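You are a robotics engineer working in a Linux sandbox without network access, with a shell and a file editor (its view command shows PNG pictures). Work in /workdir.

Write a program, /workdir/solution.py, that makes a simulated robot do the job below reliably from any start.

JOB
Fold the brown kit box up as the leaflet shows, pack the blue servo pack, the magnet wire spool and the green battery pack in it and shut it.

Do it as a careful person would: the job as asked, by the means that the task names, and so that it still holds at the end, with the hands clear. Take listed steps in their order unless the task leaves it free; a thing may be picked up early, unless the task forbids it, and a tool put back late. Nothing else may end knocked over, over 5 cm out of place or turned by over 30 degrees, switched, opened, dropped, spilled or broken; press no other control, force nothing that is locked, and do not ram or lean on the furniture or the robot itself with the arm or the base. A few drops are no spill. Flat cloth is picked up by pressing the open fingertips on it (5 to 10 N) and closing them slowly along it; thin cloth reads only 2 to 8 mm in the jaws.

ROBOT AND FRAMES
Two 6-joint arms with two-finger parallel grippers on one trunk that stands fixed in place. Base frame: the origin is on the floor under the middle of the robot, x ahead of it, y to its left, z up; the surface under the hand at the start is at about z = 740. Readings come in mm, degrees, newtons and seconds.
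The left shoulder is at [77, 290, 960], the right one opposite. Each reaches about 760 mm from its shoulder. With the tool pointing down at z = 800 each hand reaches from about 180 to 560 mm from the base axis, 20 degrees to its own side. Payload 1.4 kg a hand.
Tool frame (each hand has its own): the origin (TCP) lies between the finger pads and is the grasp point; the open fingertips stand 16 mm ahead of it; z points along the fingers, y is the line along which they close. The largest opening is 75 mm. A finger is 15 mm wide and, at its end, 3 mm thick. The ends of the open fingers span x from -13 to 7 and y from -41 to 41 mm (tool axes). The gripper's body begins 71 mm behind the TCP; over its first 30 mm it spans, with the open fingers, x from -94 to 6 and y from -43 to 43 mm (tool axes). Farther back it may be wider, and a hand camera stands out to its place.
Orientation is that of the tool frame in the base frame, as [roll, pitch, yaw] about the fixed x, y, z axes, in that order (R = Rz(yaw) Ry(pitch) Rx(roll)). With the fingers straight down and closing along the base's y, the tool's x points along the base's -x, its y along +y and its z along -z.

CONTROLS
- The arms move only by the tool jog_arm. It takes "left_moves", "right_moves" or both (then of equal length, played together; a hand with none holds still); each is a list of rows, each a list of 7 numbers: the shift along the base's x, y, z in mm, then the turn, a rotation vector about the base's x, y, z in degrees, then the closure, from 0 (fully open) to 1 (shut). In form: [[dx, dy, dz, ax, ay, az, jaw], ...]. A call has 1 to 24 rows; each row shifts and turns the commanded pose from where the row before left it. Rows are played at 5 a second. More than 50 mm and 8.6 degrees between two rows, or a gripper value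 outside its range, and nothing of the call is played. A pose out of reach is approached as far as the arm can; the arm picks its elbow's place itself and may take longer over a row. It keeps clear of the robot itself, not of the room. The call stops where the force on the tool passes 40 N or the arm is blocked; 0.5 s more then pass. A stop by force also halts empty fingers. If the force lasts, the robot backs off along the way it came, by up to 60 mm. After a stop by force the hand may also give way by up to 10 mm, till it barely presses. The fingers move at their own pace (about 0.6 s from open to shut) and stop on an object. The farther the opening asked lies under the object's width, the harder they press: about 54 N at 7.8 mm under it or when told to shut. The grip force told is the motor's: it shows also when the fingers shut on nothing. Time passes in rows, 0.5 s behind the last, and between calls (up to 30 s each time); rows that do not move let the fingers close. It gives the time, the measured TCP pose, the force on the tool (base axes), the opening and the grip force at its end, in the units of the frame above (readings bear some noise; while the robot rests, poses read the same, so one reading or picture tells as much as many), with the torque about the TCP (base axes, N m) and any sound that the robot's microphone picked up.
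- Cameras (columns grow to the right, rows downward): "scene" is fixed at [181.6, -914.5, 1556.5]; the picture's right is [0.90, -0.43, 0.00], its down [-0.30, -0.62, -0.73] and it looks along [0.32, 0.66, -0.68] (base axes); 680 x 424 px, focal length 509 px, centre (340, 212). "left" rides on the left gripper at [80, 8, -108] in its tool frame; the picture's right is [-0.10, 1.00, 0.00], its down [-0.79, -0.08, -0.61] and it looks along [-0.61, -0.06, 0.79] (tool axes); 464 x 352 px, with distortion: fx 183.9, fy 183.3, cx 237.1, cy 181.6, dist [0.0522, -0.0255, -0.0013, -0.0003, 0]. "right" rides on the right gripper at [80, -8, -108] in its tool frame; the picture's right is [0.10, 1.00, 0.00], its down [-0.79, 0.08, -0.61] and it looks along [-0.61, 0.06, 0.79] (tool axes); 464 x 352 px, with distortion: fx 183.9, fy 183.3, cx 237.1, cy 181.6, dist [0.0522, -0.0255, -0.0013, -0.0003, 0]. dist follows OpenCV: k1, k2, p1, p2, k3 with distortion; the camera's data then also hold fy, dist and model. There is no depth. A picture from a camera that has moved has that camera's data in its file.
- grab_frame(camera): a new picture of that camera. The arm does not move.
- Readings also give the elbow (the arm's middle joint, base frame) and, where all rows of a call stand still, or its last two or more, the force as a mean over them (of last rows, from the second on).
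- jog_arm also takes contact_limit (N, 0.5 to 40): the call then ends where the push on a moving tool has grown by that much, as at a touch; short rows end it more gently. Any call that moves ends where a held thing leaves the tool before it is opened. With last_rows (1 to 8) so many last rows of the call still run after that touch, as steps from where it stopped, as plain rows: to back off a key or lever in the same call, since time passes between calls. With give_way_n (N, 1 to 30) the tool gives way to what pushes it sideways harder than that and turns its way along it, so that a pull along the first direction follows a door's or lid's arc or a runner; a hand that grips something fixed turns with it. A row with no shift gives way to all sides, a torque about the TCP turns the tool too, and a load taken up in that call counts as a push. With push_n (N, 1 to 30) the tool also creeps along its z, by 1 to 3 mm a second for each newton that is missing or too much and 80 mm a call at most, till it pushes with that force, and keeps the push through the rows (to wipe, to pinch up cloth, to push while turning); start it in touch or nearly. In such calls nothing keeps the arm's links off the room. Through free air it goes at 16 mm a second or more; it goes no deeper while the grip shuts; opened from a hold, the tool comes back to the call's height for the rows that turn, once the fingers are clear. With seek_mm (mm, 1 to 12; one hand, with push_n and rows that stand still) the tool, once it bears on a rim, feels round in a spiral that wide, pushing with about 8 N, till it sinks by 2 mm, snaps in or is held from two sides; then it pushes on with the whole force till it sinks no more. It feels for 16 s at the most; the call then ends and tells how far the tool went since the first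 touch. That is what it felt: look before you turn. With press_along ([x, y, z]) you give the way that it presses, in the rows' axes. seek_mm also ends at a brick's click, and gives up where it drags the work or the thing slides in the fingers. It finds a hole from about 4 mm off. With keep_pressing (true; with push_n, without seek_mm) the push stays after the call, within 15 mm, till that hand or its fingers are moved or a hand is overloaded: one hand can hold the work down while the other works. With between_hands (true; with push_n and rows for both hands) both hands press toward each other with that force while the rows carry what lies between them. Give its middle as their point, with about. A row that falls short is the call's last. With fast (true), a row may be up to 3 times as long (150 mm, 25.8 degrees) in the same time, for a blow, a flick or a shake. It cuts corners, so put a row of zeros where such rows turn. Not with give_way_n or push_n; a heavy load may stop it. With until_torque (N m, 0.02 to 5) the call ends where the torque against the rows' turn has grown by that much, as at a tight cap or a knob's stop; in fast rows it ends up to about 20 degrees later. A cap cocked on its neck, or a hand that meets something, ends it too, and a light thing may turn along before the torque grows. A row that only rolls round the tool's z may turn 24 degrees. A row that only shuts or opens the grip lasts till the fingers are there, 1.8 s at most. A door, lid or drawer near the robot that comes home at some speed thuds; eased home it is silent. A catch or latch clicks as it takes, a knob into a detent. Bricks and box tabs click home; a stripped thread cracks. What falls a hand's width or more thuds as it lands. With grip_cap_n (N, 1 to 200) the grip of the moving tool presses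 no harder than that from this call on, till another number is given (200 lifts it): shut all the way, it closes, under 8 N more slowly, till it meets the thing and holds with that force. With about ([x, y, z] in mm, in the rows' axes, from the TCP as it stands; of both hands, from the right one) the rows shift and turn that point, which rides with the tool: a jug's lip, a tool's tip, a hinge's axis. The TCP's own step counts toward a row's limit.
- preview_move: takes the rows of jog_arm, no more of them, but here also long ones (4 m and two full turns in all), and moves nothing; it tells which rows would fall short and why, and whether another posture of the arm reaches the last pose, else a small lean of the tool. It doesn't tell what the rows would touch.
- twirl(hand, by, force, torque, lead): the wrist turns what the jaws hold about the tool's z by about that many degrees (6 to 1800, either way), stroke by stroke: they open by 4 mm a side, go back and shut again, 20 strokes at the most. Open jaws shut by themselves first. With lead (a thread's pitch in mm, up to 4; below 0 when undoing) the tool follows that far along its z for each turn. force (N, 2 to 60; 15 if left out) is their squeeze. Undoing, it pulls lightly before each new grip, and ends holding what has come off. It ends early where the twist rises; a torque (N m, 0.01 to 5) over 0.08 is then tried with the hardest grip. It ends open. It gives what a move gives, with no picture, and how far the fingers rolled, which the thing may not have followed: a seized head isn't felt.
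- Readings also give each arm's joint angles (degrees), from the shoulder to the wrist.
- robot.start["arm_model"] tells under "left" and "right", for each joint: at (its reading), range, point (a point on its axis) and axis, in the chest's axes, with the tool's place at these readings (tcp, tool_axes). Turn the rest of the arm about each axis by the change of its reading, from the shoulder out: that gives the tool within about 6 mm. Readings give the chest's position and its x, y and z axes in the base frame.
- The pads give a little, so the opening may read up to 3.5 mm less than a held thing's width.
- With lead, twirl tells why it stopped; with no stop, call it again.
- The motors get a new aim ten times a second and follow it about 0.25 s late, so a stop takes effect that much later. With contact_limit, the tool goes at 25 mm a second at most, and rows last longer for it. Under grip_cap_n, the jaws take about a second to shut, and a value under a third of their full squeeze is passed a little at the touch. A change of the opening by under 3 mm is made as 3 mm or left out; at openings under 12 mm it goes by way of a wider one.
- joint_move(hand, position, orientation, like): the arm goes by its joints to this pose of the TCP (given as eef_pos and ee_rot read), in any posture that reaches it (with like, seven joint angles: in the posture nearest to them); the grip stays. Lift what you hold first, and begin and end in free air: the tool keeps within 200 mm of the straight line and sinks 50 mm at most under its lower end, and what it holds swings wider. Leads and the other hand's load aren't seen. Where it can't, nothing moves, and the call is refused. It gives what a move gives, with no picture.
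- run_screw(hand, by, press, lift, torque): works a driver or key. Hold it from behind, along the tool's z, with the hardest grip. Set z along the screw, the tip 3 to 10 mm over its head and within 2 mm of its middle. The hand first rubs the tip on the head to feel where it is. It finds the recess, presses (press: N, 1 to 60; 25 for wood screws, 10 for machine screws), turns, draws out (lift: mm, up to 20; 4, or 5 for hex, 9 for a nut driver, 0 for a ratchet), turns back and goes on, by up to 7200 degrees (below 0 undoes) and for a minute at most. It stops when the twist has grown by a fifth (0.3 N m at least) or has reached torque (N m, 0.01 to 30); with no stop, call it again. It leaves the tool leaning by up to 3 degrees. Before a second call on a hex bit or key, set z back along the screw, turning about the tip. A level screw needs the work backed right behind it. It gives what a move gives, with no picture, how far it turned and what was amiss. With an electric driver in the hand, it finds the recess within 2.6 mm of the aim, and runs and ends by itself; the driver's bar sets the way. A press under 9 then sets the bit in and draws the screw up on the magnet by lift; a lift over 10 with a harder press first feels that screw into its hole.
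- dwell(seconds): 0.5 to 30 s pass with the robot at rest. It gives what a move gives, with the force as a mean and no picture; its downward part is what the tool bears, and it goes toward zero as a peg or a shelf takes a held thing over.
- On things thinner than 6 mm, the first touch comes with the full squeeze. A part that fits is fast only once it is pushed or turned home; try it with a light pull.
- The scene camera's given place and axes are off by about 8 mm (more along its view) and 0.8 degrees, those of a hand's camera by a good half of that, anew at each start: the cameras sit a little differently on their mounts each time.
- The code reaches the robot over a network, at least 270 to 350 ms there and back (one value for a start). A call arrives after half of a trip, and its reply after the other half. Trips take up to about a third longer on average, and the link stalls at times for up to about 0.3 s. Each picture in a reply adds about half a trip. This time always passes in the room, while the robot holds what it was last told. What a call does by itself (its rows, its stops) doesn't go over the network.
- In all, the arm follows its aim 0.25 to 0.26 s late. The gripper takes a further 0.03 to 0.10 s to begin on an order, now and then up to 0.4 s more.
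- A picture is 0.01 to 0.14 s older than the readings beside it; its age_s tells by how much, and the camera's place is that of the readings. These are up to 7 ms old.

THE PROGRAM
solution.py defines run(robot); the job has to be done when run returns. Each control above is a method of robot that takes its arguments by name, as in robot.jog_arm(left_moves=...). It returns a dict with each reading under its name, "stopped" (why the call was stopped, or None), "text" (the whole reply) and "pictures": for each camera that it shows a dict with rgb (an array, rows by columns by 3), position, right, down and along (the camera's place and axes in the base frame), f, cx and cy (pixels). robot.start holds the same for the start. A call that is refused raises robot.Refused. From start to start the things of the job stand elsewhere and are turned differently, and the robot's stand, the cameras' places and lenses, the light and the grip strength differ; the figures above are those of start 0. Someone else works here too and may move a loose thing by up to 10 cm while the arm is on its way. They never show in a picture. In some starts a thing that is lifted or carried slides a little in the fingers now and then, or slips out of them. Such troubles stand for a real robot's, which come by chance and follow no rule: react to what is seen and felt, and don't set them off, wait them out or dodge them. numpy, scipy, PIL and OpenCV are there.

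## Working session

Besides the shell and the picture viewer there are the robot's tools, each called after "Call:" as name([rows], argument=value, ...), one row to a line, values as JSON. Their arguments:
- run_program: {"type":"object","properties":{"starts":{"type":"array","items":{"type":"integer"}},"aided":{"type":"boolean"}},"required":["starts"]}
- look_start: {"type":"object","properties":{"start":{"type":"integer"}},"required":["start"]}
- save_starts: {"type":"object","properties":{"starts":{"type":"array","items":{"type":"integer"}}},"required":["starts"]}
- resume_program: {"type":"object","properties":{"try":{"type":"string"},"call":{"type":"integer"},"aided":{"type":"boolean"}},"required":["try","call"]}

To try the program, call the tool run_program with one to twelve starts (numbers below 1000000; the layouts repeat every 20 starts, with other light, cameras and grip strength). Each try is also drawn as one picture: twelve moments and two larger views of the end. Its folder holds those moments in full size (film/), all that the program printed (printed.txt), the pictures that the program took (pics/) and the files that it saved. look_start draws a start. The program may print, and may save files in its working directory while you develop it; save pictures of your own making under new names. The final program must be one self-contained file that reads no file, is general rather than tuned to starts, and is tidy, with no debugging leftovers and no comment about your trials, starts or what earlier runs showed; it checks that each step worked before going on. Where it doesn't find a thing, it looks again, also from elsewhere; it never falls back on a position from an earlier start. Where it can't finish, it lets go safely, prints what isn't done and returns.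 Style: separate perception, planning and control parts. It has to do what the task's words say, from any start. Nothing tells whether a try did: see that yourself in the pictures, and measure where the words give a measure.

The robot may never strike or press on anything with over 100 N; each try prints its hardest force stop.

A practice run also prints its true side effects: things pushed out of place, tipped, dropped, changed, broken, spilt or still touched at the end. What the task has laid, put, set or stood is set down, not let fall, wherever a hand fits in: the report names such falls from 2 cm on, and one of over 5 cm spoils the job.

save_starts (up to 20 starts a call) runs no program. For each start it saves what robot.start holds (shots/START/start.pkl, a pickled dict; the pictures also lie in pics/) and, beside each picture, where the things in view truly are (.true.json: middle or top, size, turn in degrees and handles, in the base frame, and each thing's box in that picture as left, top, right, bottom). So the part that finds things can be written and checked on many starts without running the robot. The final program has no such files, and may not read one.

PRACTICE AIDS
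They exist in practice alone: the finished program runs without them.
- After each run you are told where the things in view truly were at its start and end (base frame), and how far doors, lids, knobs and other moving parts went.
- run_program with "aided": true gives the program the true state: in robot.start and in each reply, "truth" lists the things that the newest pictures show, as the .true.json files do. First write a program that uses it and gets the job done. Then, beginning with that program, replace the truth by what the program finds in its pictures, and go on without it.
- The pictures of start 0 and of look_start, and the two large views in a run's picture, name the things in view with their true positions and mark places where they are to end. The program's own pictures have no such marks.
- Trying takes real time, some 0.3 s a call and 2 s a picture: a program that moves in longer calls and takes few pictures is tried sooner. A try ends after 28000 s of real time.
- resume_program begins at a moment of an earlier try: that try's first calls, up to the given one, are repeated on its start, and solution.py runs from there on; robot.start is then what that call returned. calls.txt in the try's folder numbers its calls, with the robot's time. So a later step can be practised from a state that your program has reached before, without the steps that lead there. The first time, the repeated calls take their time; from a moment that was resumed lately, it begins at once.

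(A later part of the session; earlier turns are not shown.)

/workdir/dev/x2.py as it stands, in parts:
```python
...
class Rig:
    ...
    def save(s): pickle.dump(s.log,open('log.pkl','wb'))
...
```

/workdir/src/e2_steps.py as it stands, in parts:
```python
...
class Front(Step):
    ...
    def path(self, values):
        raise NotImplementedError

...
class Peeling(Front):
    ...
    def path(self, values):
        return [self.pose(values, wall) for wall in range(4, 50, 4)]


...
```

```bash
cd /workdir && cat src/f2_hands.py
```

```text
# =====================================================================================================
# Control: strokes on the card and on the parts.  Each begins and ends with the hand in the air above them.
# =====================================================================================================

PRESS, INWARD = 17.0, 4.5
PART_GRIP, NO_CAP = 45, 200


class Hands:
    def __init__(self, rig):
        self.rig = rig

    def press_down(self, arm, pose):
        arm.go(pose.raised(22)).move(pose.place, step=10).move(force=pose.push)
        self.rig.play()

    def withdraw(self, arm):
        arm.move(force=ZERO, torque=ZERO).shift(max(HOVER - arm.goal[2], 10) * Z)
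        self.rig.play()

    def let_go(self, arm):
        """Open the jaws a little, wherever they are, and draw them up out of the work; a stretched arm is drawn in
        and a leaning hand set more upright."""
        arm.take_up(None if arm.unsure else arm.command)
        inward = arm.frame.axes.T @ (SHOULDER[arm.hand] - arm.position)
        inward *= np.clip(15 - arm.chain.solve(arm.position, arm.axes)[1], 0, 30) / norm(inward)
        arm.jaws(arm.width + 16).wait(3).shift(inward / 3 - 20 * arm.attitude[:, 2], step=10)
        upright = turn(np.cross(Z, arm.attitude[:, 2]), 35) @ arm.attitude
        arm.shift(inward + np.clip(HOVER + 15 - arm.goal[2], 20, 80) * Z, axes=upright, step=15)
        self.rig.play(grip_cap_n=NO_CAP)

    def plant(self, arm, pinch, values):
        """Set the inner fingertip down, and again with an allowance if it comes to stand too far off its spot; by a
        low flap, the outer one is set on the table.  Gives how far inside the crease it is aimed and stands."""
        c, (start, lean, gap), aim = pinch.crease, pinch.first, pinch.inside
        wide = min(gap + CARD * sin(start) + 10, FULL_GAP)
        for attempt in range(3):
            landing = c.pose(*values, aim, lean - 2 * pinch.low, wide)
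            arm.go(landing.raised(max(arm.goal[2], 12))).go(landing.raised(12)).go(landing, step=6).wait(1)
            arm.move(force=-PRESS * Z, torque=6 * pinch.low * wide * c.along, rows=3)
            self.rig.play(grip_cap_n=16)
            inside = (c.spot - arm.tip) @ c.out
            if abs(inside - pinch.inside) < 4.5 or attempt == 2:
                return aim, float(np.clip(inside, pinch.inside - 6, pinch.inside + 6))
            aim += np.clip(0.8 * (pinch.inside - inside), -12, 12)
            arm.move(force=ZERO, torque=ZERO, rows=2)

    def pinch_up(self, arm, pinch, values):
        def at(lean, gap, force=None):
            return c.pose(*values, aim, lean + slope * (1 - lean / 60), gap, force)

        rig, c = self.rig, pinch.crease
        aim, inside = self.plant(arm, pinch, values)
        pinch, push = Pinch(c, pinch.first[0], inside), -PRESS * Z - INWARD * c.out
        _, lean, gap = pinch.first
        slope = np.degrees(np.arcsin(arm.attitude[2, 1])) * np.sign(arm.attitude[:, 1] @ c.out) - lean
        arm.move(axes=at(lean, gap).axes, force=push, torque=5.5 * pinch.low * gap * c.along, rows=1)
        arm.jaws(gap - 6).move(point=at(lean, gap).point, rows=4)
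        rig.play()
        arm.move(torque=-330 * c.along, rows=1)
        for _, lean, gap in pinch.lifting:
            arm.go(at(lean, gap, push), gap=max(gap - 12, 0), rows=1)
        arm.wait(1)
        rig.play(grip_cap_n=c.light_grip)
        if pinch.bending:
            for _, lean, gap in pinch.bending:
                arm.go(at(lean, gap, -(PRESS + 4) * Z - 6.5 * c.out), gap=min(gap - 2, arm.gap), rows=1)
            arm.wait(8)
            rig.play(grip_cap_n=c.firm_grip)
        gap = min(inside + max(c.length * cos(pinch.rest), 0) + 14, FULL_GAP)
        arm.go(at(lean * 0.8, max(arm.width + 7, gap - 15), -9 * Z), torque=ZERO, rows=3)
        arm.go(at(6, gap).raised(8), rows=5).go(at(0, gap).raised(HOVER))
        rig.play(settle=True, grip_cap_n=NO_CAP)

    def tow(self, arm, tow, values):
        rig, frame = self.rig, arm.frame
        goal = Frame(tow.goal.origin + (frame.origin - tow.start.origin) * Z, tow.goal.yaw)
        astride = tow.grip(*values, False)
        arm.go(astride.raised(HOVER)).go(astride, step=14).go(tow.grip(*values), rows=3).wait(3)
        rig.play(grip_cap_n=22)
        for share in np.linspace(0, 1, int(frame.apart(goal) / 10) + 3)[1:]:
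            arm.frame = frame.toward(goal, share)
            arm.go(tow.grip(*values), rows=1)
        arm.wait(1)
        rig.play()
        arm.shift(np.clip(arm.goal - arm.tip, -8, 8) * vec(1, 1, 0), rows=2).wait(2).go(astride, rows=3).wait(1).go(astride.raised(HOVER))
        rig.play(settle=True, grip_cap_n=22)
        return goal

    def straighten_ear(self, arm, ear, values, wall, start):
        """Push an ear that is splayed outward back in, with the shut fingers."""
        beside, *path = [ear.pose(*values, angle, wall, 0, 36) for angle in (*np.arange(start - 34, 36, 9), 20, 0, -20)]
        arm.go(beside.raised(HOVER)).wait(2).go(beside, step=14)
        for pose in path:
            arm.go(pose)
        arm.go(path[-1].raised(HOVER))
        self.rig.play(settle=True, grip_cap_n=NO_CAP)

    def fold_ear(self, arm, ear, values, wall, start):
        """Take an ear between the fingers, turn it far past square, and bring it back.  Tells whether it stayed
        between them."""
        def at(angle, wall=86.0, gap=0.0):
            return ear.pose(*values, angle, wall, gap)

        rig, astride, angle = self.rig, ear.astride(*values, start, wall), max(float(values[1]), start)
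        arm.go(astride.raised(60)).go(astride, step=14)
        arm.go(at((start + angle) / 2, 86, astride.gap / 3), rows=2).go(at(angle), rows=2).wait(3)
        rig.play(grip_cap_n=25)
        if arm.width > CARD / 3:
            for angle in np.linspace(angle, EAR_OVERFOLD, int((EAR_OVERFOLD - angle) / 7.5) + 2)[1:]:
                arm.go(at(angle), rows=1)
            arm.wait(4)
            for angle in np.linspace(EAR_OVERFOLD, 90, 10)[1:]:
                arm.go(at(angle), rows=1)
            rig.play()
        held = arm.width > CARD / 3
        arm.go(at(angle, 85, 26), rows=2).wait(1).go(at(angle, 87, 26).raised(HOVER))
        rig.play(settle=True, grip_cap_n=NO_CAP)
        return held

    def follow(self, arm, poses, most_miss=np.inf, **options):
        """Pass through poses against springy card, adding to their force what it takes to keep up with them.  Tells
        whether the hand got through."""
        extra = ZERO
        for pose in poses:
            for _ in range(3):
                arm.go(pose, force=pose.push + extra, rows=2)
                self.rig.play(**options)
                miss = (pose.place - arm.tip) * vec(0, 1, 1)
                extra = np.clip(extra + 0.09 * miss, (0, -4, -8), (0, 3.5, 3.5))
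                if norm(miss) < 8:
                    break
            if norm(miss) > most_miss:
                return False
        return True

    def peel_front(self, arm, stroke, values):
        """Bend the flat front wall up by the inner wall's edge, far enough for that to stay off the table.  The
        fingertip slides up to the edge as its push on the table is eased."""
        landing, touching = stroke.ready(values), stroke.pose(values, 0)
        arm.go(landing.raised(14)).go(landing, step=6).move(force=-4 * Z, rows=2)
        arm.go(touching, force=touching.push - 10 * Z, rows=4).go(touching, force=touching.push - 2 * Z, rows=8)
        self.rig.play(grip_cap_n=NO_CAP)
        for pose in stroke.path(values):
            arm.go(pose, rows=1)
        arm.wait(2).go(stroke.pose(values, 32, 20), step=12).go(stroke.pose(values, 24, 30).raised(HOVER))
        self.rig.play(settle=True)

    def raise_front(self, arm, stroke, values):
        beside = stroke.ready(values)
        arm.go(beside.raised(beside.place[2] + 20)).go(beside, step=8)
        self.follow(arm, stroke.path(values), grip_cap_n=20)
        for wall in (76, 64, 52, 40):
            arm.go(stroke.pose(values, wall, (90 - wall) / 3), rows=1)
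        arm.shift(35 * Z)
        self.rig.play(settle=True, grip_cap_n=NO_CAP)

    def hook_front(self, arm, stroke, values):
        """Tells whether the inner wall was between the fingers."""
        rig, last = self.rig, stroke.astride(values)
        arm.go(stroke.ready(values)).go(last, step=10).move(gap=0, rows=3).wait(3)
        rig.play(grip_cap_n=26)
        held = arm.width > CARD / 3
        if held:
            for pose in stroke.path(values):
                arm.go(pose, torque=-20 * pose.push[2] * X, rows=1)
            arm.wait(4)
            rig.play()
            last = stroke.pose(values, 22, 88, 42)
            arm.go(last, gap=0, torque=ZERO, rows=10)
        arm.go(last, rows=3).wait(1).go(last.backed(45), step=15)
        rig.play(settle=True, grip_cap_n=26)
        return held

    def tuck_front(self, arm, stroke, values):
        """Tells whether the tabs were heard to click into their slots."""
        rig, clicks, path = self.rig, self.rig.clicks, stroke.path(values)
        arm.go(stroke.ready(values), step=12)
        self.follow(arm, path, grip_cap_n=30)
        for force in (32, 30, 28):
            if self.squeeze_front(arm, path[-1]):
                self.press_home(arm, stroke, values, force)
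            if rig.clicks > clicks or not 2 * CARD < arm.width < 7 * CARD:
                break
            arm.go(path[-1], gap=14, rows=8)
        arm.jaws(40).move(force=ZERO, rows=2)
        for pose in stroke.parting(values):
            arm.go(pose, step=15)
        rig.play(settle=True, grip_cap_n=NO_CAP)
        return rig.clicks > clicks

    def squeeze_front(self, arm, pose):
        """Squeeze the inner wall against the ear and the front wall; if it drags, from deeper down and harder.  Tells
        whether the three are between the jaws."""
        for grip in (30, 45, NO_CAP):
            arm.jaws(0).wait(3)
            self.rig.play(grip_cap_n=grip)
            if arm.width < 3.6 * CARD or grip == NO_CAP:
                return 2 * CARD < arm.width < 5 * CARD
            arm.jaws(arm.width + 4).go(pose, gap=arm.gap, force=pose.push - 4 * Z, rows=4)

    def press_home(self, arm, stroke, values, force):
        """Bear down on the ridge with the hand's heel.  The tabs click home as the jaws ease their hold.  If the robot
        ends this push as that of a blocked arm, a lighter one follows."""
        for push in (force, force - 6):
            arm.go(stroke.pressing(values, 0), rows=8).go(stroke.pressing(values, push), rows=9).wait(3).jaws(14).wait(4)
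            with suppress(Stopped):
                return self.rig.play(grip_cap_n=8)

    def lift_lid(self, arm, stroke, values):
        """Lift the lid by its flap, far enough for it to stay off the table."""
        rig, astride = self.rig, stroke.astride(values)
        arm.go(astride, step=14).go(stroke.pose(values, stroke.start, 0), force=ZERO, rows=5).wait(3)
        rig.play(grip_cap_n=22)
        arm.go(stroke.pose(values, stroke.start, stroke.lean), rows=6).wait(3)
        rig.play()
        for angle in np.arange(stroke.end, stroke.start, -4)[::-1]:
            arm.go(stroke.pose(values, angle, stroke.lean), rows=1)
        arm.wait(2)
        for angle in np.arange(stroke.end, 21, -6):
            arm.go(stroke.pose(values, angle, np.clip(angle - 30, 0, stroke.lean)), force=ZERO, rows=1)
        rig.play()
        arm.jaws(60).wait(3).shift(50 * Z)
        rig.play(settle=True, grip_cap_n=NO_CAP)

    def push_lid(self, arm, stroke, values):
        arm.go(stroke.ready(values), step=15)
        for pose in stroke.path(values):
            arm.go(pose, step=14)
        self.rig.play(grip_cap_n=NO_CAP)

    def raise_lid(self, arm, stroke, values):
        """Push the back wall square, and let it come back slowly."""
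        self.push_lid(arm, stroke, values)
        for angle in np.arange(stroke.end, 46, -7):
            arm.go(stroke.pose(values, angle), force=ZERO)
        clear = stroke.pose(values, 46, 20)
        arm.go(clear).go(clear.backed(70))
        self.rig.play(settle=True)

    def lower_lid(self, arm, stroke, values):
        self.push_lid(arm, stroke, values)
        self.follow(arm, stroke.lowering(values), 24)

    def draw_flap(self, arm, stroke, values, overlap):
        """Tells whether the lid came down as far as it should."""
        return self.follow(arm, stroke.drawing(values, overlap), 24, grip_cap_n=12)

    def tuck_flap(self, arm, stroke, values, overlap, way):
        """Stand the flap on the front wall, and squeeze it so far inward."""
        arm.go(stroke.squeezing(values, overlap, way), gap=arm.gap, rows=5).wait(1)
        arm.go(stroke.squeezing(values, overlap, way), rows=2).wait(5)
        self.rig.play(grip_cap_n=18)

    def press_lid(self, arm, stroke, values):
        arm.go(stroke.pressing(values, 175, 4), rows=6).go(stroke.pressing(values, 180, 5), rows=3).move(force=Y - 10 * Z).wait(3)
        self.rig.play()

    def leave_lid(self, arm, stroke, values):
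        arm.move(force=ZERO).shift(12 * Z).shift(50 * Z).go(stroke.pose(values, 100, 10))
        self.rig.play(settle=True, grip_cap_n=NO_CAP)

    def descend(self, arm, pose):
        """Lower the hand to a pose, with an allowance for how far it is off just above the parts."""
        arm.go(pose.raised(max(arm.goal[2], 34))).go(pose.raised(34), step=18).wait(1)
        self.rig.play()
        arm.move(pose.place + np.clip(arm.goal - arm.tip, -9, 9), step=7).move(force=-1.5 * Z).wait(2)
        self.rig.play()

    def pick_up(self, arm, part, pose, span):
        """Gives the tool's pose at the grip if the part is in the jaws; the arm's frame is the part's."""
        rig, sink = self.rig, (pose.gap - span) / 2 * abs(pose.axes[2, 1])
        self.descend(arm, pose)
        if arm.tip[2] < pose.place[2] + 11:
            arm.jaws(0).shift(-sink * Z, force=ZERO, rows=4).wait(3)
            rig.play(grip_cap_n=PART_GRIP)
        if not span - 6 < arm.width < span + 4 or arm.gap:
            arm.jaws(pose.gap).wait(3).go(pose.raised(HOVER))
            rig.play(settle=True)
            return None
        grip = arm.measured()
        arm.load = (part.outline()[0] - pose.place) @ pose.axes + pose.point
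        arm.shift(20 * Z, step=10)
        rig.play()
        return grip

    def set_down(self, arm, pose, in_box=False):
        """A part that touches down early is taken out of the box again.  On the open table, it must have swung round
        in the jaws, and is pressed flat in an eased grip."""
        self.descend(arm, pose)
        early = arm.tip[2] > pose.place[2] + 13
        if early and in_box:
            arm.go(pose.raised(HOVER), step=18)
            self.rig.play()
            raise Stopped("the part has come down on something")
        arm.load = NOTHING
        if early:
            arm.jaws(0).move(force=-4 * Z, rows=3).wait(7)
            self.rig.play(grip_cap_n=5)
        arm.jaws(pose.gap + 8).move(force=ZERO).wait(3).shift((HOVER + 10 - arm.goal[2]) * Z, step=18)
        self.rig.play(settle=True, grip_cap_n=PART_GRIP)
```

```bash
cd /workdir && cat > dev/sheet.py <<'E'
import sys,glob,os
from PIL import Image,ImageDraw
run,start,a,b=sys.argv[1],sys.argv[2],int(sys.argv[3]),int(sys.argv[4]); cols=int(sys.argv[5]) if len(sys.argv)>5 else 4
fs=[f for f in sorted(glob.glob(f'/workdir/runs/{run}_start{start}/pics/*.png')) if a<=int(os.path.basename(f).split('_')[0])<=b]
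W,H=464,352; rows=(len(fs)+cols-1)//cols; S=Image.new('RGB',(W*cols,H*rows))
for i,f in enumerate(fs):
    im=Image.open(f).convert('RGB').resize((W,H)); ImageDraw.Draw(im).text((4,4),os.path.basename(f),fill=(255,255,0)); S.paste(im,(i%cols*W,i//cols*H))
S.save(f'/workdir/sheet_{start}.png'); print(len(fs))
E
python dev/sheet.py 090 123 190 252; python dev/sheet.py 090 138 190 240; ls runs/090_start128/pics | grep png | tail -50 | tr '\n' ' '; echo; ls runs/090_start130/pics | grep png | tail -75 | tr '\n' ' '; cat src/e2_steps.py
```

```text
14
15
369_right.png 373_left.png 377_left.png 379_left.png 384_left.png 386_left.png 389_left.png 391_left.png 396_left.png 398_left.png 403_left.png 405_left.png 413_left.png 415_left.png 418_right.png 424_right.png 426_right.png 431_right.png 436_left.png 441_left.png 444_left.png 447_left.png 448_left.png 450_left.png 456_left.png 457_left.png 461_left.png 463_left.png 469_left.png 470_left.png 475_left.png 479_right.png 486_right.png 487_right.png 498_right.png 501_right.png 503_right.png 510_right.png 511_right.png 521_right.png 525_right.png 527_right.png 534_right.png 535_right.png 545_right.png 549_right.png 551_right.png 558_right.png 559_right.png 569_right.png 
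493_left.png 498_left.png 502_left.png 508_left.png 512_left.png 516_right.png 522_right.png 524_right.png 530_right.png 536_left.png 540_left.png 543_left.png 547_left.png 551_right.png 560_right.png 565_left.png 568_right.png 574_right.png 576_right.png 580_right.png 588_left.png 592_left.png 597_left.png 603_left.png 607_left.png 612_left.png 620_left.png 621_left.png 626_left.png 630_right.png 636_right.png 637_right.png 641_right.png 643_right.png 649_right.png 653_right.png 655_right.png 662_right.png 663_right.png 667_right.png 669_right.png 671_right.png 680_right.png 693_right.png 695_right.png 698_right.png 700_right.png 703_right.png 705_right.png 707_right.png 725_right.png 742_right.png 744_right.png 746_right.png 765_right.png 781_right.png 783_right.png 785_right.png 788_right.png 800_right.png 802_right.png 804_right.png 806_right.png 822_right.png 825_right.png 827_right.png 829_right.png 843_right.png 845_right.png 847_right.png 849_right.png 867_right.png 869_right.png 871_right.png 874_right.png 

# =====================================================================================================
# Planning: the poses of the steps, in the box frame
# =====================================================================================================

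@dataclass(frozen=True)
class Crease(Step):
    """A crease that is folded from the flat.  spot is its middle, out points along the flap.  Card springs back,
    so once it rests above steep it is bent to overfold, and has to come to rest at enough."""
    panel: str
    spot: np.ndarray
    out: np.ndarray
    length: float
    half_span: float
    overfold: float
    enough: float
    steep: float = 34.0
    light_grip: float = 11.0
    firm_grip: float = 16.0
    misses: tuple = ()

    @property
    def ranges(self):
        return (-self.half_span, 0, self.half_span, 1), (-28, 0, 28, 7)

    @property
    def along(self):
        return np.cross(Z, self.out)

    def radial(self, angle):
        return self.out * cos(angle) + Z * sin(angle)

    def normal(self, angle):
        return Z * cos(angle) - self.out * sin(angle)

    def pose(self, facing, slide, roll, inside, lean, gap, force=None):
        """The jaws across the crease, the inner fingertip on the card, the hand leant the way that the flap folds."""
        axes = turn(self.out, roll) @ tool_axes(heading(self.along) + facing)
        place = self.spot - inside * self.out + scaled(self.along, slide) + CARD * Z
        return Pose(place, turn(-self.along, lean) @ axes, finger_point(axes, -self.out, gap), gap, force)

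    def poses(self, *values):
        """A flap that points at the robot takes some more room, as the arm's aim has to keep off its body."""
        inside = FULL_GAP - 8 - self.length
        planted = self.pose(*values, inside - 15 * (self.out[0] < 0), 0, FULL_GAP, -24 * Z - 6 * self.out)
        return [self.pose(*values, inside, 0, FULL_GAP).raised(HOVER), planted,
                self.pose(*values, 10, 40, 50, -22 * Z - 6 * self.out), self.pose(*values, inside + 10, 47, 25, -14 * Z)]


PAD_REACH = 40.0    # how far up a finger the edge of a flap may lie


def planting(c, start):
    """How far inside a crease the fingertip is planted, for the jaws to span a flap that stands at this angle."""
    rise = c.length * sin(start)
    span = np.sqrt((FULL_GAP - 8) ** 2 - rise ** 2 + min(rise, PAD_REACH) ** 2)
    return min(span - max(c.length * cos(start), 0) - CARD * sin(start), c.length)


def lifting_path(c, inside, start, steep):
    """Angles, leans and openings that lift a flap between a planted fingertip and the other finger's pad, with its
    edge sticking to the pad, until the hand can lean no farther or the flap stands steep to the jaws."""
    angle = np.arange(start, 170.0)
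    x, z = inside + c.length * cos(angle), c.length * sin(angle)
    held = min(z[0], PAD_REACH)
    gap = np.sqrt(np.maximum(x * x + z * z - held ** 2, 1))
    lean = np.degrees(np.arctan2(z, x) - np.arctan2(held, gap))
    count = max(np.argmax((lean > 45) | (angle - lean > steep) | (angle > c.overfold)), 1)
    return angle[:count], lean[:count], gap[:count]


def bending_path(c, inside, start, first_lean):
    """The same for pushing a steep flap over by closing the jaws."""
    angle = np.linspace(start, c.overfold, 40)
    lean = np.interp(angle, (start, (start + c.overfold) / 2), (first_lean, 42))
    between = angle - lean
    on_pad = inside * cos(lean) + c.length * cos(between) + CARD * sin(between)
    on_tip = (inside * sin(angle) + CARD) / np.maximum(sin(between), 0.3)
    return angle, lean, np.minimum.accumulate(np.where(between < 90, on_pad, on_tip))


def in_rows(path, pace):
    """A path's values at even steps of so many degrees or mm."""
    _, leans, gaps = path
    way = np.cumsum(np.maximum(np.diff(leans, prepend=leans[0]), -np.diff(gaps, prepend=gaps[0]))) / pace
    return [[np.interp(step, way, values) for values in path] for step in np.linspace(0, way[-1], int(way[-1]) + 2)[1:]]


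class Pinch:
    """One stroke on a flap that stands at the angle start.  A fingertip is planted inside the crease, and the other
    finger lifts the flap's edge as the jaws close and the hand leans; a flap that is steep enough is then pushed
    right over.  Its paths list angle, lean and opening."""

    def __init__(self, c, start, inside=None):
        self.crease, self.low, bend = c, start < 22, start > c.steep
        self.inside = inside or (12 if start < 8 else planting(c, start))
        lifting = lifting_path(c, self.inside, start, 55 if bend else 70)
        self.first, self.lifting = [path[0] for path in lifting], in_rows(lifting, 7)
        self.bending = in_rows(bending_path(c, self.inside, *self.lifting[-1][:2]), 4) if bend else []
        self.rest = max(sprung_back((self.lifting + self.bending)[-1][0]), start)


def sprung_back(angle):
    """Where a crease comes to rest after it was bent to an angle."""
    return 0.6 * (angle - 13)


EAR_OVERFOLD, EAR_ENOUGH = 166.0, 83.0


@dataclass(frozen=True)
class Ear(Step):
    """An ear of a standing side wall; side and end tell at which corner of the box."""
    panel: str
    side: int
    end: int
    kinds, ranges = (90, -90), ((0, 0, 45, 10),)

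    @property
    def wall(self):
        return PANELS[self.panel].parent

    @property
    def hands(self):
        return ("left",) if self.end > 0 else ("right",)

    def pose(self, facing, head_start, angle, wall=86.0, gap=0.0, radius=None):
        """The ear between the fingers.  The hand may begin turned ahead of the ear, to spare its wrist."""
        sense = self.side * self.end
        tilt = turn(self.side * Y, 90 - wall)
        radius = radius or (42 if self.end * facing > 0 else 50)
        place = vec(0, self.end * 71.2, 29) + apply(turn(Z, sense * angle), self.end * radius * Y)
        axes = tool_axes(facing + sense * np.maximum(min(angle, 158), head_start))
        return Pose(vec(self.side * 84, 0, 0) + apply(tilt, place), tilt @ axes, FINGERTIP, gap)

    def astride(self, facing, head_start, start, wall=86.0):
        """The open fingers on both sides of an ear that stands at the angle start."""
        pose = self.pose(facing, head_start, start, 88, 32 + 0.45 * np.max(head_start - start, initial=0))
        pose.place = self.pose(facing, head_start, start, wall).place + self.side * 2 * X
        return pose

    def poses(self, *values):
        return [self.astride(*values, 0).raised(HOVER)] + [self.pose(*values, angle) for angle in (0, 45, 75, 105, 135, EAR_OVERFOLD)]


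HOOKED = 48.0    # with so much curl, the inner wall can be pressed down from above


def radial(angle):
    """Along a panel at the front that stands at this angle."""
    return vec(0, cos(angle), sin(angle))


@dataclass(frozen=True)
class Front(Step):
    """A stroke on the front wall, which rests at the angle wall, and on the inner wall; curl is the sum of the two
    folds between them.  A lean above 0 takes the hand's top out of the box."""
    wall: float
    curl: float
    ranges = (-10, 0, 10, 4), (-20, 0, 20, 10)

    @staticmethod
    def corner(wall):
        return vec(0, 74.5, CARD / 2) + 49.2 * radial(wall)

    @classmethod
    def edge(cls, wall, curl):
        return cls.corner(wall) + 6.6 * radial(wall + 0.3 * curl) + 45.7 * radial(wall + curl)

    @staticmethod
    def hand(values, tip, side, lean, gap, force=None):
        """With the tip of its finger on this side along y at a place; for side 0, with the middle between the tips."""
        facing, slide, roll = values
        axes = turn(Y, roll) @ tool_axes(facing)
        return Pose(tip + scaled(X, slide), turn(-X, lean) @ axes, finger_point(axes, side * Y, gap), gap, force)

    def ready(self, values):
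        """Just short of the card."""
        raise NotImplementedError

    def path(self, values):
        raise NotImplementedError

    def hover(self, values):
        return self.ready(values).raised(max(self.edge(self.wall, self.curl)[2] + 30, HOVER))

    def poses(self, *values):
        path = self.path(values)
        return [self.hover(values), self.ready(values), *path[::-(len(path) // 3 + 1)]]


class Peeling(Front):
    """The outer finger's pad lifts the inner wall's edge off the table by friction."""

    def pose(self, values, wall, clear=0.0):
        tip = (self.edge(wall, wall / 2) - CARD / 2 * Z) * vec(1, 1, 0.85) + clear * Y
        return self.hand(values, tip, 1, 8, 30, -np.interp(wall, (20, 30, 46), (10, 5, 2)) * Y * (clear == 0))

    def ready(self, values):
        return self.pose(values, 0, 10)

    def path(self, values):
        return [self.pose(values, wall) for wall in range(4, 50, 4)]


class Raising(Front):
    """The shut fingers push the wall square: a straight one near its edge, a hooked one at its corner."""

    def pose(self, values, wall, clear=0.0):
        if self.curl > HOOKED:
            end, angle, push = self.corner(wall), wall, np.interp(wall, (20, 86), (3, 7.5))
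        else:
            end, angle, push = self.edge(wall, self.curl + 8), wall + self.curl + 8, 2.8
        slope = max(angle, 68)
        tip = end - min(12, end[2] - 3) * radial(slope) + 4.3 * radial(slope - 90) + clear * Y
        force = push * radial(angle + 90) - 2.5 * ramp(angle, 65, 20) * radial(angle)
        return self.hand(values, tip, 0, 42, 0, force * (clear == 0))

    def ready(self, values):
        return self.pose(values, self.wall - 6 * (self.curl < HOOKED), 20)

    def path(self, values):
        return [self.pose(values, wall) for wall in np.linspace(self.wall + 9, 90, 8)]


class Hooking(Front):
    """The inner wall is gripped, and turned far inward while the front wall is laid on the table."""

    def pose(self, values, wall, angle, gap=0.0, force=None):
        tip = self.edge(wall, angle - wall) - 21 * radial(angle) - 6 * cos(values[0]) * X
        return self.hand(values, tip, 0, np.clip(90 - angle, -46, 44), gap, force)

    def astride(self, values):
        return self.pose(values, self.wall, self.wall + self.curl, 42)

    def ready(self, values):
        return self.astride(values).backed(40)

    def path(self, values):
        steps = (self.wall, min(self.wall, 12), 2), (self.wall + self.curl, 85, 136), (0, 6, 10)
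        rows = zip(*[np.interp(np.linspace(0, 1, 22), (0, 0.4, 1), column) for column in steps])
        return [self.pose(values, wall, angle, 0, -press * Z) for wall, angle, press in rows]


class Tucking(Front):
    """The inner fingertip presses the hooked inner wall over the ears and down against them, while the outer finger
    backs the front wall.  The fingers work near one end, so that the hand's heel can then press the other end home."""
    ranges = (-4, 0, 4, 4), (-15, 0, 15, 10)
    # the angles of inner and front wall, the tip's way from the edge, lean, opening, force inward and downward
    course = vec((135, 60, 13, 42, 52, 1, 1), (158, 66, 13, 42, 49, 1.5, 2.8), (175, 73, 13, 40, 44, 2, 3.6),
                 (191, 80, 13, 28, 40, 2.5, 4.2), (211, 85, 12, 14, 37, 1.6, 6.5), (234, 88, 10, 3, 30, 1, 5),
                 (252, 90, 9, 0, 22, 1, 4), (270, 90, 9, 0, 9, 1, 4))

    def hand(self, values, tip, *others):
        return super().hand(values, tip - 52 * cos(values[0]) * X, *others)

    def pose(self, values, angle, clear=0.0):
        wall, inset, lean, gap, inward, downward = (np.interp(angle, self.course[:, 0], column) for column in self.course.T[1:])
        wall = max(min(wall, angle - self.curl), self.wall)
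        tip = self.edge(wall, angle - wall) - inset * radial(angle) - (CARD / 2 + clear) * radial(angle + 90)
        return self.hand(values, tip, -1, lean, max(gap, 54 * (clear > 0)), -(inward * Y + downward * Z) * (clear == 0))

    def ready(self, values):
        return self.pose(values, self.wall + self.curl, 18)

    def path(self, values):
        return [self.pose(values, angle) for angle in np.arange(270, min(self.wall + self.curl, 200), -11)[::-1]]

    def pressing(self, values, force):
        facing, slide, roll = values
        pose = self.hand((facing, slide, 22 * cos(facing) + 0 * roll), vec(0, 71.5, 20), 0, 0, 0)
        return Pose(pose.place + apply(pose.axes, HEEL - FINGERTIP), pose.axes, HEEL, 0, -force * Z)

    def parting(self, values):
        return [self.hand(values, vec(0, 74, 22), 0, 0, 70), self.hand(values, vec(0, 82, 95), 0, 12, 70)]

    def poses(self, *values):
        return [*super().poses(*values), self.pressing(values, 32), self.parting(values)[-1]]


def front_stroke(wall, curl):
    """What is to be done next to a front wall that rests so."""
    if curl > HOOKED:
        return Tucking(wall, curl) if wall > np.interp(curl, (83, 96), (9, 38)) else Raising(wall, curl)
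    if wall + curl > 34:
        return Hooking(wall, curl)
    return Raising(wall, curl) if Front.edge(wall, max(curl, 0))[2] > 13 else Peeling(wall, curl)


@dataclass(frozen=True)
class Lid(Step):
    """A stroke on the back wall, the lid and its flap, which rest at these angles.  The angle of a pose is the sum of
    the first two folds; the back wall stops at a right angle."""
    wall: float
    lid: float
    flap: float
    hands, ranges = ("right",), ((-35, 0, 35, 4), (-20, 0, 20, 8))

    @property
    def start(self):
        return self.wall + self.lid

    @staticmethod
    def radial(angle):
        return vec(0, -cos(angle), sin(angle))

    @staticmethod
    def normal(angle):
        return vec(0, sin(angle), cos(angle))

    def corner(self, angle):
        """The flap's crease.  The lid's own crease takes more of the turn once it has been bent."""
        wall = min(self.wall + np.interp(self.lid, (8, 30), (0.86, 0.64)) * (angle - self.start), 90)
        return vec(0, -74.5, CARD / 2) + 49.2 * self.radial(wall) + 139 * self.radial(angle)

    @staticmethod
    def hand(values, tip, side, lean, gap, force=None):
        """With the tip of its finger on this side along y at a place; for side 0, with the middle between the tips."""
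        facing, slide, roll = values
        axes = turn(-X, lean) @ turn(Y, roll) @ tool_axes(facing)
        return Pose(tip + scaled(X, slide), axes, finger_point(axes, side * Y, gap), gap, force)


class Lifting(Lid):
    """The creased flap is taken between the jaws and bent past square, so that it can be tucked in later with little
    force.  It is pulled as it rises, so that the back wall folds, not the lid."""
    end, lean = 66.0, 24.0

    def pose(self, values, angle, lean):
        force = self.normal(angle) + 3 * self.radial(angle) if angle > self.start else -2 * Z
        return self.hand(values, self.corner(angle) + 16 * self.normal(lean), 0, lean, 0, force)

    def astride(self, values):
        overhang = 40 * cos(self.start + self.flap)
        return self.hand(values, self.corner(self.start) + 14 * Z - (overhang / 2 + 4) * Y, 0, 0, abs(overhang) + 28)

    def poses(self, *values):
        return [self.astride(values).raised(HOVER), self.pose(values, self.start, self.lean), self.pose(values, self.end, self.lean)]


class Pushing(Lid):
    """The shut fingers get under the lifted lid and push it until the back wall is square."""
    end = 101.0

    def pose(self, values, angle, clear=0.0):
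        lean = np.interp(angle, (15, 45, 110), (-54, -40, -36))
        slope = max(angle, 110 + lean)
        tip = self.corner(angle) - 22 * self.radial(slope) - (CARD + clear) * self.normal(slope)
        return self.hand(values, np.maximum(tip, (0, -np.inf, 10)), -1, lean, 0, 1.5 * self.normal(angle) * (clear == 0))

    def ready(self, values):
        return self.pose(values, self.start, 24)

    def path(self, values):
        return [self.pose(values, angle) for angle in np.linspace(self.start, self.end, int(abs(self.end - self.start) / 4) + 2)]

    def poses(self, *values):
        return [self.ready(values).backed(40).raised(self.corner(self.start)[2] + 50), self.ready(values), self.pose(values, self.end)]


class Shutting(Pushing):
    """The fore fingertip pushes the lid over by its flap, which also presses the box on the table, until the rear one
    bears on the lid.  The flap is drawn in and stood on the front wall, and from there squeezed into the box.  The
    overlap is the rear fingertip's way from the flap's crease."""
    end, overlap, inside, outside = 124.0, 52.0, 61.0, 74.5

    @property
    def landing(self):
        """Where along y the flap's edge would come down."""
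        return -74.5 - 49.2 * cos(self.wall) + norm(139 * self.radial(0) + 40 * self.radial(self.flap))

    def pose(self, values, angle, clear=0.0):
        slope = angle + self.flap + 10 * ramp(angle, max(self.start, 55), max(self.start + 15, 90))
        tip = self.corner(angle) + 27 * self.radial(slope) - (CARD / 2 + clear) * self.normal(slope)
        force = np.interp(angle, (35, 100), (0.5, 1.8)) * self.normal(angle) - 3 * ramp(angle, 58, 85) * self.radial(angle)
        return self.hand(values, tip, 1, np.interp(angle, (100, self.end), (-40, -22)), 56, force * (clear == 0) * (self.lid < 25))

    def bearing(self, values, angle, overlap, tilt, gap, forward, down):
        """The rear fingertip on the lid, with the hand tilted against the lid's normal."""
        tip = self.corner(angle) - overlap * self.radial(angle) - CARD * self.normal(angle)
        return self.hand(values, tip, -1, angle + tilt - 180, gap, forward * Y - down * Z)

    def lowering(self, values):
        return [self.bearing(values, angle, overlap, 31, 56, forward, down) for angle, overlap, forward, down in
                ((130, 41, 0.5, 3), (136, 39, 0.9, 2.4), (142, 37, 1.2, 1.8), (148, 37, 1.2, 1.5), (153, 40, 1.2, 1.5))]

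    def drawing(self, values, overlap):
        """The jaws open to get at the flap near its edge, where it takes the least force."""
        return [self.bearing(values, angle, overlap - less, tilt, gap, forward, 1.2) for angle, less, tilt, gap, forward in
                ((155, 10, 26, 75, 0.5), (156, 0, 29, 75, -0.3), (157, 0, 34, 68, -0.9), (158, 0, 39, 61, -1.4),
                 (161, 0, 38, 60, -1.5), (164, 0, 36, 59, -1.5))]

    def squeezing(self, values, overlap, way):
        return self.bearing(values, 166, overlap, 33, 59 - way, -1.2, 9)

    def pressing(self, values, angle, force):
        return self.bearing(values, angle, 48, -6, 58, 0, force)

    def overlook(self, values):
        return self.hand(values, vec(0, 56, 125), 1, 5, 50)

    def poses(self, *values):
        return [*super().poses(*values), self.pose(values, 95), self.drawing(values, self.overlap)[-1],
                self.squeezing(values, self.overlap, 0), self.overlook(values), self.pressing(values, 180, 10)]


@dataclass(frozen=True)
class Hold(Step):
    """The shut fingers press the card down, within spread of a spot; the kind tells the spot's y."""
    kinds: tuple = field()
    spread: tuple
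    force: float

    @property
    def ranges(self):
        return [(-s, 0, s, 3) for s in self.spread] + [(-170, 0, 170, 1), (-28, 0, 28, 4), (-28, 0, 28, 4)]

    def poses(self, spot, x, y, yaw, lean_x, lean_y):
        pose = Pose(scaled(X, x) + scaled(Y, spot + y) + CARD * Z, tool_axes(yaw, scaled(X, lean_x) + scaled(Y, lean_y)),
                    FINGERTIP, 0, -self.force * Z)
        return [pose.raised(HOVER), pose]


class LidHold(Hold):
    """It keeps clear of where the flap gets to when the back wall is pushed square."""

    def obstacles(self, frame):
        return [Slab(patch(frame.to_base(vec(*[(x, y, 0) for x in (-78, 78) for y in (-75, 0)]))), 212, 170)]


@dataclass(frozen=True)
class Tow(Step):
    """A standing flap is pinched, and the box slid from one frame to another.  The kind tells the flap's crease,
    its angle, and which way the hand faces."""
    kinds: tuple = field()
    start: Frame
    goal: Frame
    ranges = (-25, 0, 25, 3), (-25, 0, 25, 5)

    def grip(self, kind, slide, lean, shut=True):
        c, angle, facing = kind
        height = max(c.length * sin(angle) - 18, 12)
        face, edge = height * cos(angle) / sin(angle), c.length * cos(angle)
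        place = c.spot + (face + edge) * (0.22 if shut else 0.5) * c.out + scaled(c.along, slide) + height * Z
        return Pose(place, tool_axes(heading(c.along) + facing) @ turn(Y, lean), FINGERTIP, 0 if shut else abs(edge - face) + 32)

    def poses(self, *values):
        astride = self.grip(*values, False)
        arrived = astride.moved(self.goal, self.start)
        return [astride.raised(HOVER), astride, arrived, arrived.raised(HOVER)]


@dataclass(frozen=True)
class Carry(Step):
    """A part is taken from one frame and set down near another, with a margin round it; the kind tells how the jaws
    are turned to it at either.  The hand leans about the line of closing, and at first a little across it."""
    part: Part
    source: Frame
    target: Frame
    leeway: tuple
    margin: float
    kinds: tuple = field()

    @property
    def ranges(self):
        along, across, turning = self.leeway
        spin = (-180, 0, 180, 0) if self.part.round else (-6, 0, 6, 3)
        return (-25, 0, 52, 8), (-7, 0, 7, 8), spin, (-along, 0, along, 6), (-across, 0, across, 6), (-turning, 0, turning, 4)

    def grip(self, place, yaw, lean, cross, gap):
        ahead = apply(turn(Z, yaw), -X)
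        axes = turn(ahead, cross) @ tool_axes(yaw) @ turn(Y, -lean)
        tips = place - scaled(ahead, 8 * np.tan(np.radians(lean - 25))) + scaled(Z, 4 + gap / 2 * np.abs(sin(cross)))
        return Pose(tips, axes, FINGERTIP, gap)

    def taking(self, kind, lean, cross, spin, *_):
        """In the source's frame."""
        return self.grip(ZERO, kind[0] + spin, lean, cross, min(self.part.span(kind[0]) + 24, FULL_GAP))

    def setting(self, kind, lean, _cross, _spin, x, y, yaw):
        """In the target's frame."""
        place = scaled(X, x) + scaled(Y, y)
        pose = self.grip(place, kind[1] + yaw, lean, 0 * lean, self.part.span(kind[0]) + 1)
        foot, out = self.part.outline()
        pose.load = place[..., None, :] + apply(turn(Z, yaw + kind[1] - kind[0])[..., None, :, :], foot + self.margin * out) + 10 * Z
        return pose

    def arrival(self, kind, *values):
        """The part's frame in the target's when it has been set down."""
        *_, x, y, yaw = values
        return Frame(vec(x, y, 0), float(yaw) + kind[1] - kind[0])

    def poses(self, *values):
        taking, setting = self.taking(*values).moved(self.source, self.target), self.setting(*values)
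        return [taking.raised(HOVER), taking, setting.raised(HOVER + 8), setting]


def plan_carry(site, part, source, berth):
    """The carry that takes a part to its berth, and its stance.  A part that is too far off or ill turned for that
    is first brought nearer."""
    def rated(carry, hands=None):
        return carry, choose(Site(site.chains, carry.target, site.slabs), carry, hands)

    across = ((0, 0), (0, 180)) if part.round else ((0, 0), (0, 180), (180, 0), (180, 180))
    direct = rated(Carry(part, source, berth, (4, 4, 60 if part.round else 6), 0, across))
    if direct[1].room > 2:
        return direct
    options = [direct]
    if room_to_slabs(site.slabs, berth.to_base(part.outline()[0] + 10 * Z)) < -4:
        middle = berth.carrying(part.berth.relative(Frame(CARD * Z, 0)))
        options.append(rated(Carry(part, source, middle, (48, 34, 90), 2, across)))
    for hand in HANDS:
        way = (source.origin - SHOULDER[hand]) * vec(1, 1, 0)
        nearer = Frame(source.origin - way * (1 - min(460 / norm(way), 0.9)), source.yaw)
        for facings in ((0, 180), (90, 270))[:2 - part.round]:
            options.append(rated(Carry(part, source, nearer, (60, 60, 60), 18, tuple((f, f) for f in facings)), [hand]))
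    return max(options, key=lambda option: min(option[1].room, 16) - 9 * (option[0].kinds[0][0] == 90))
```

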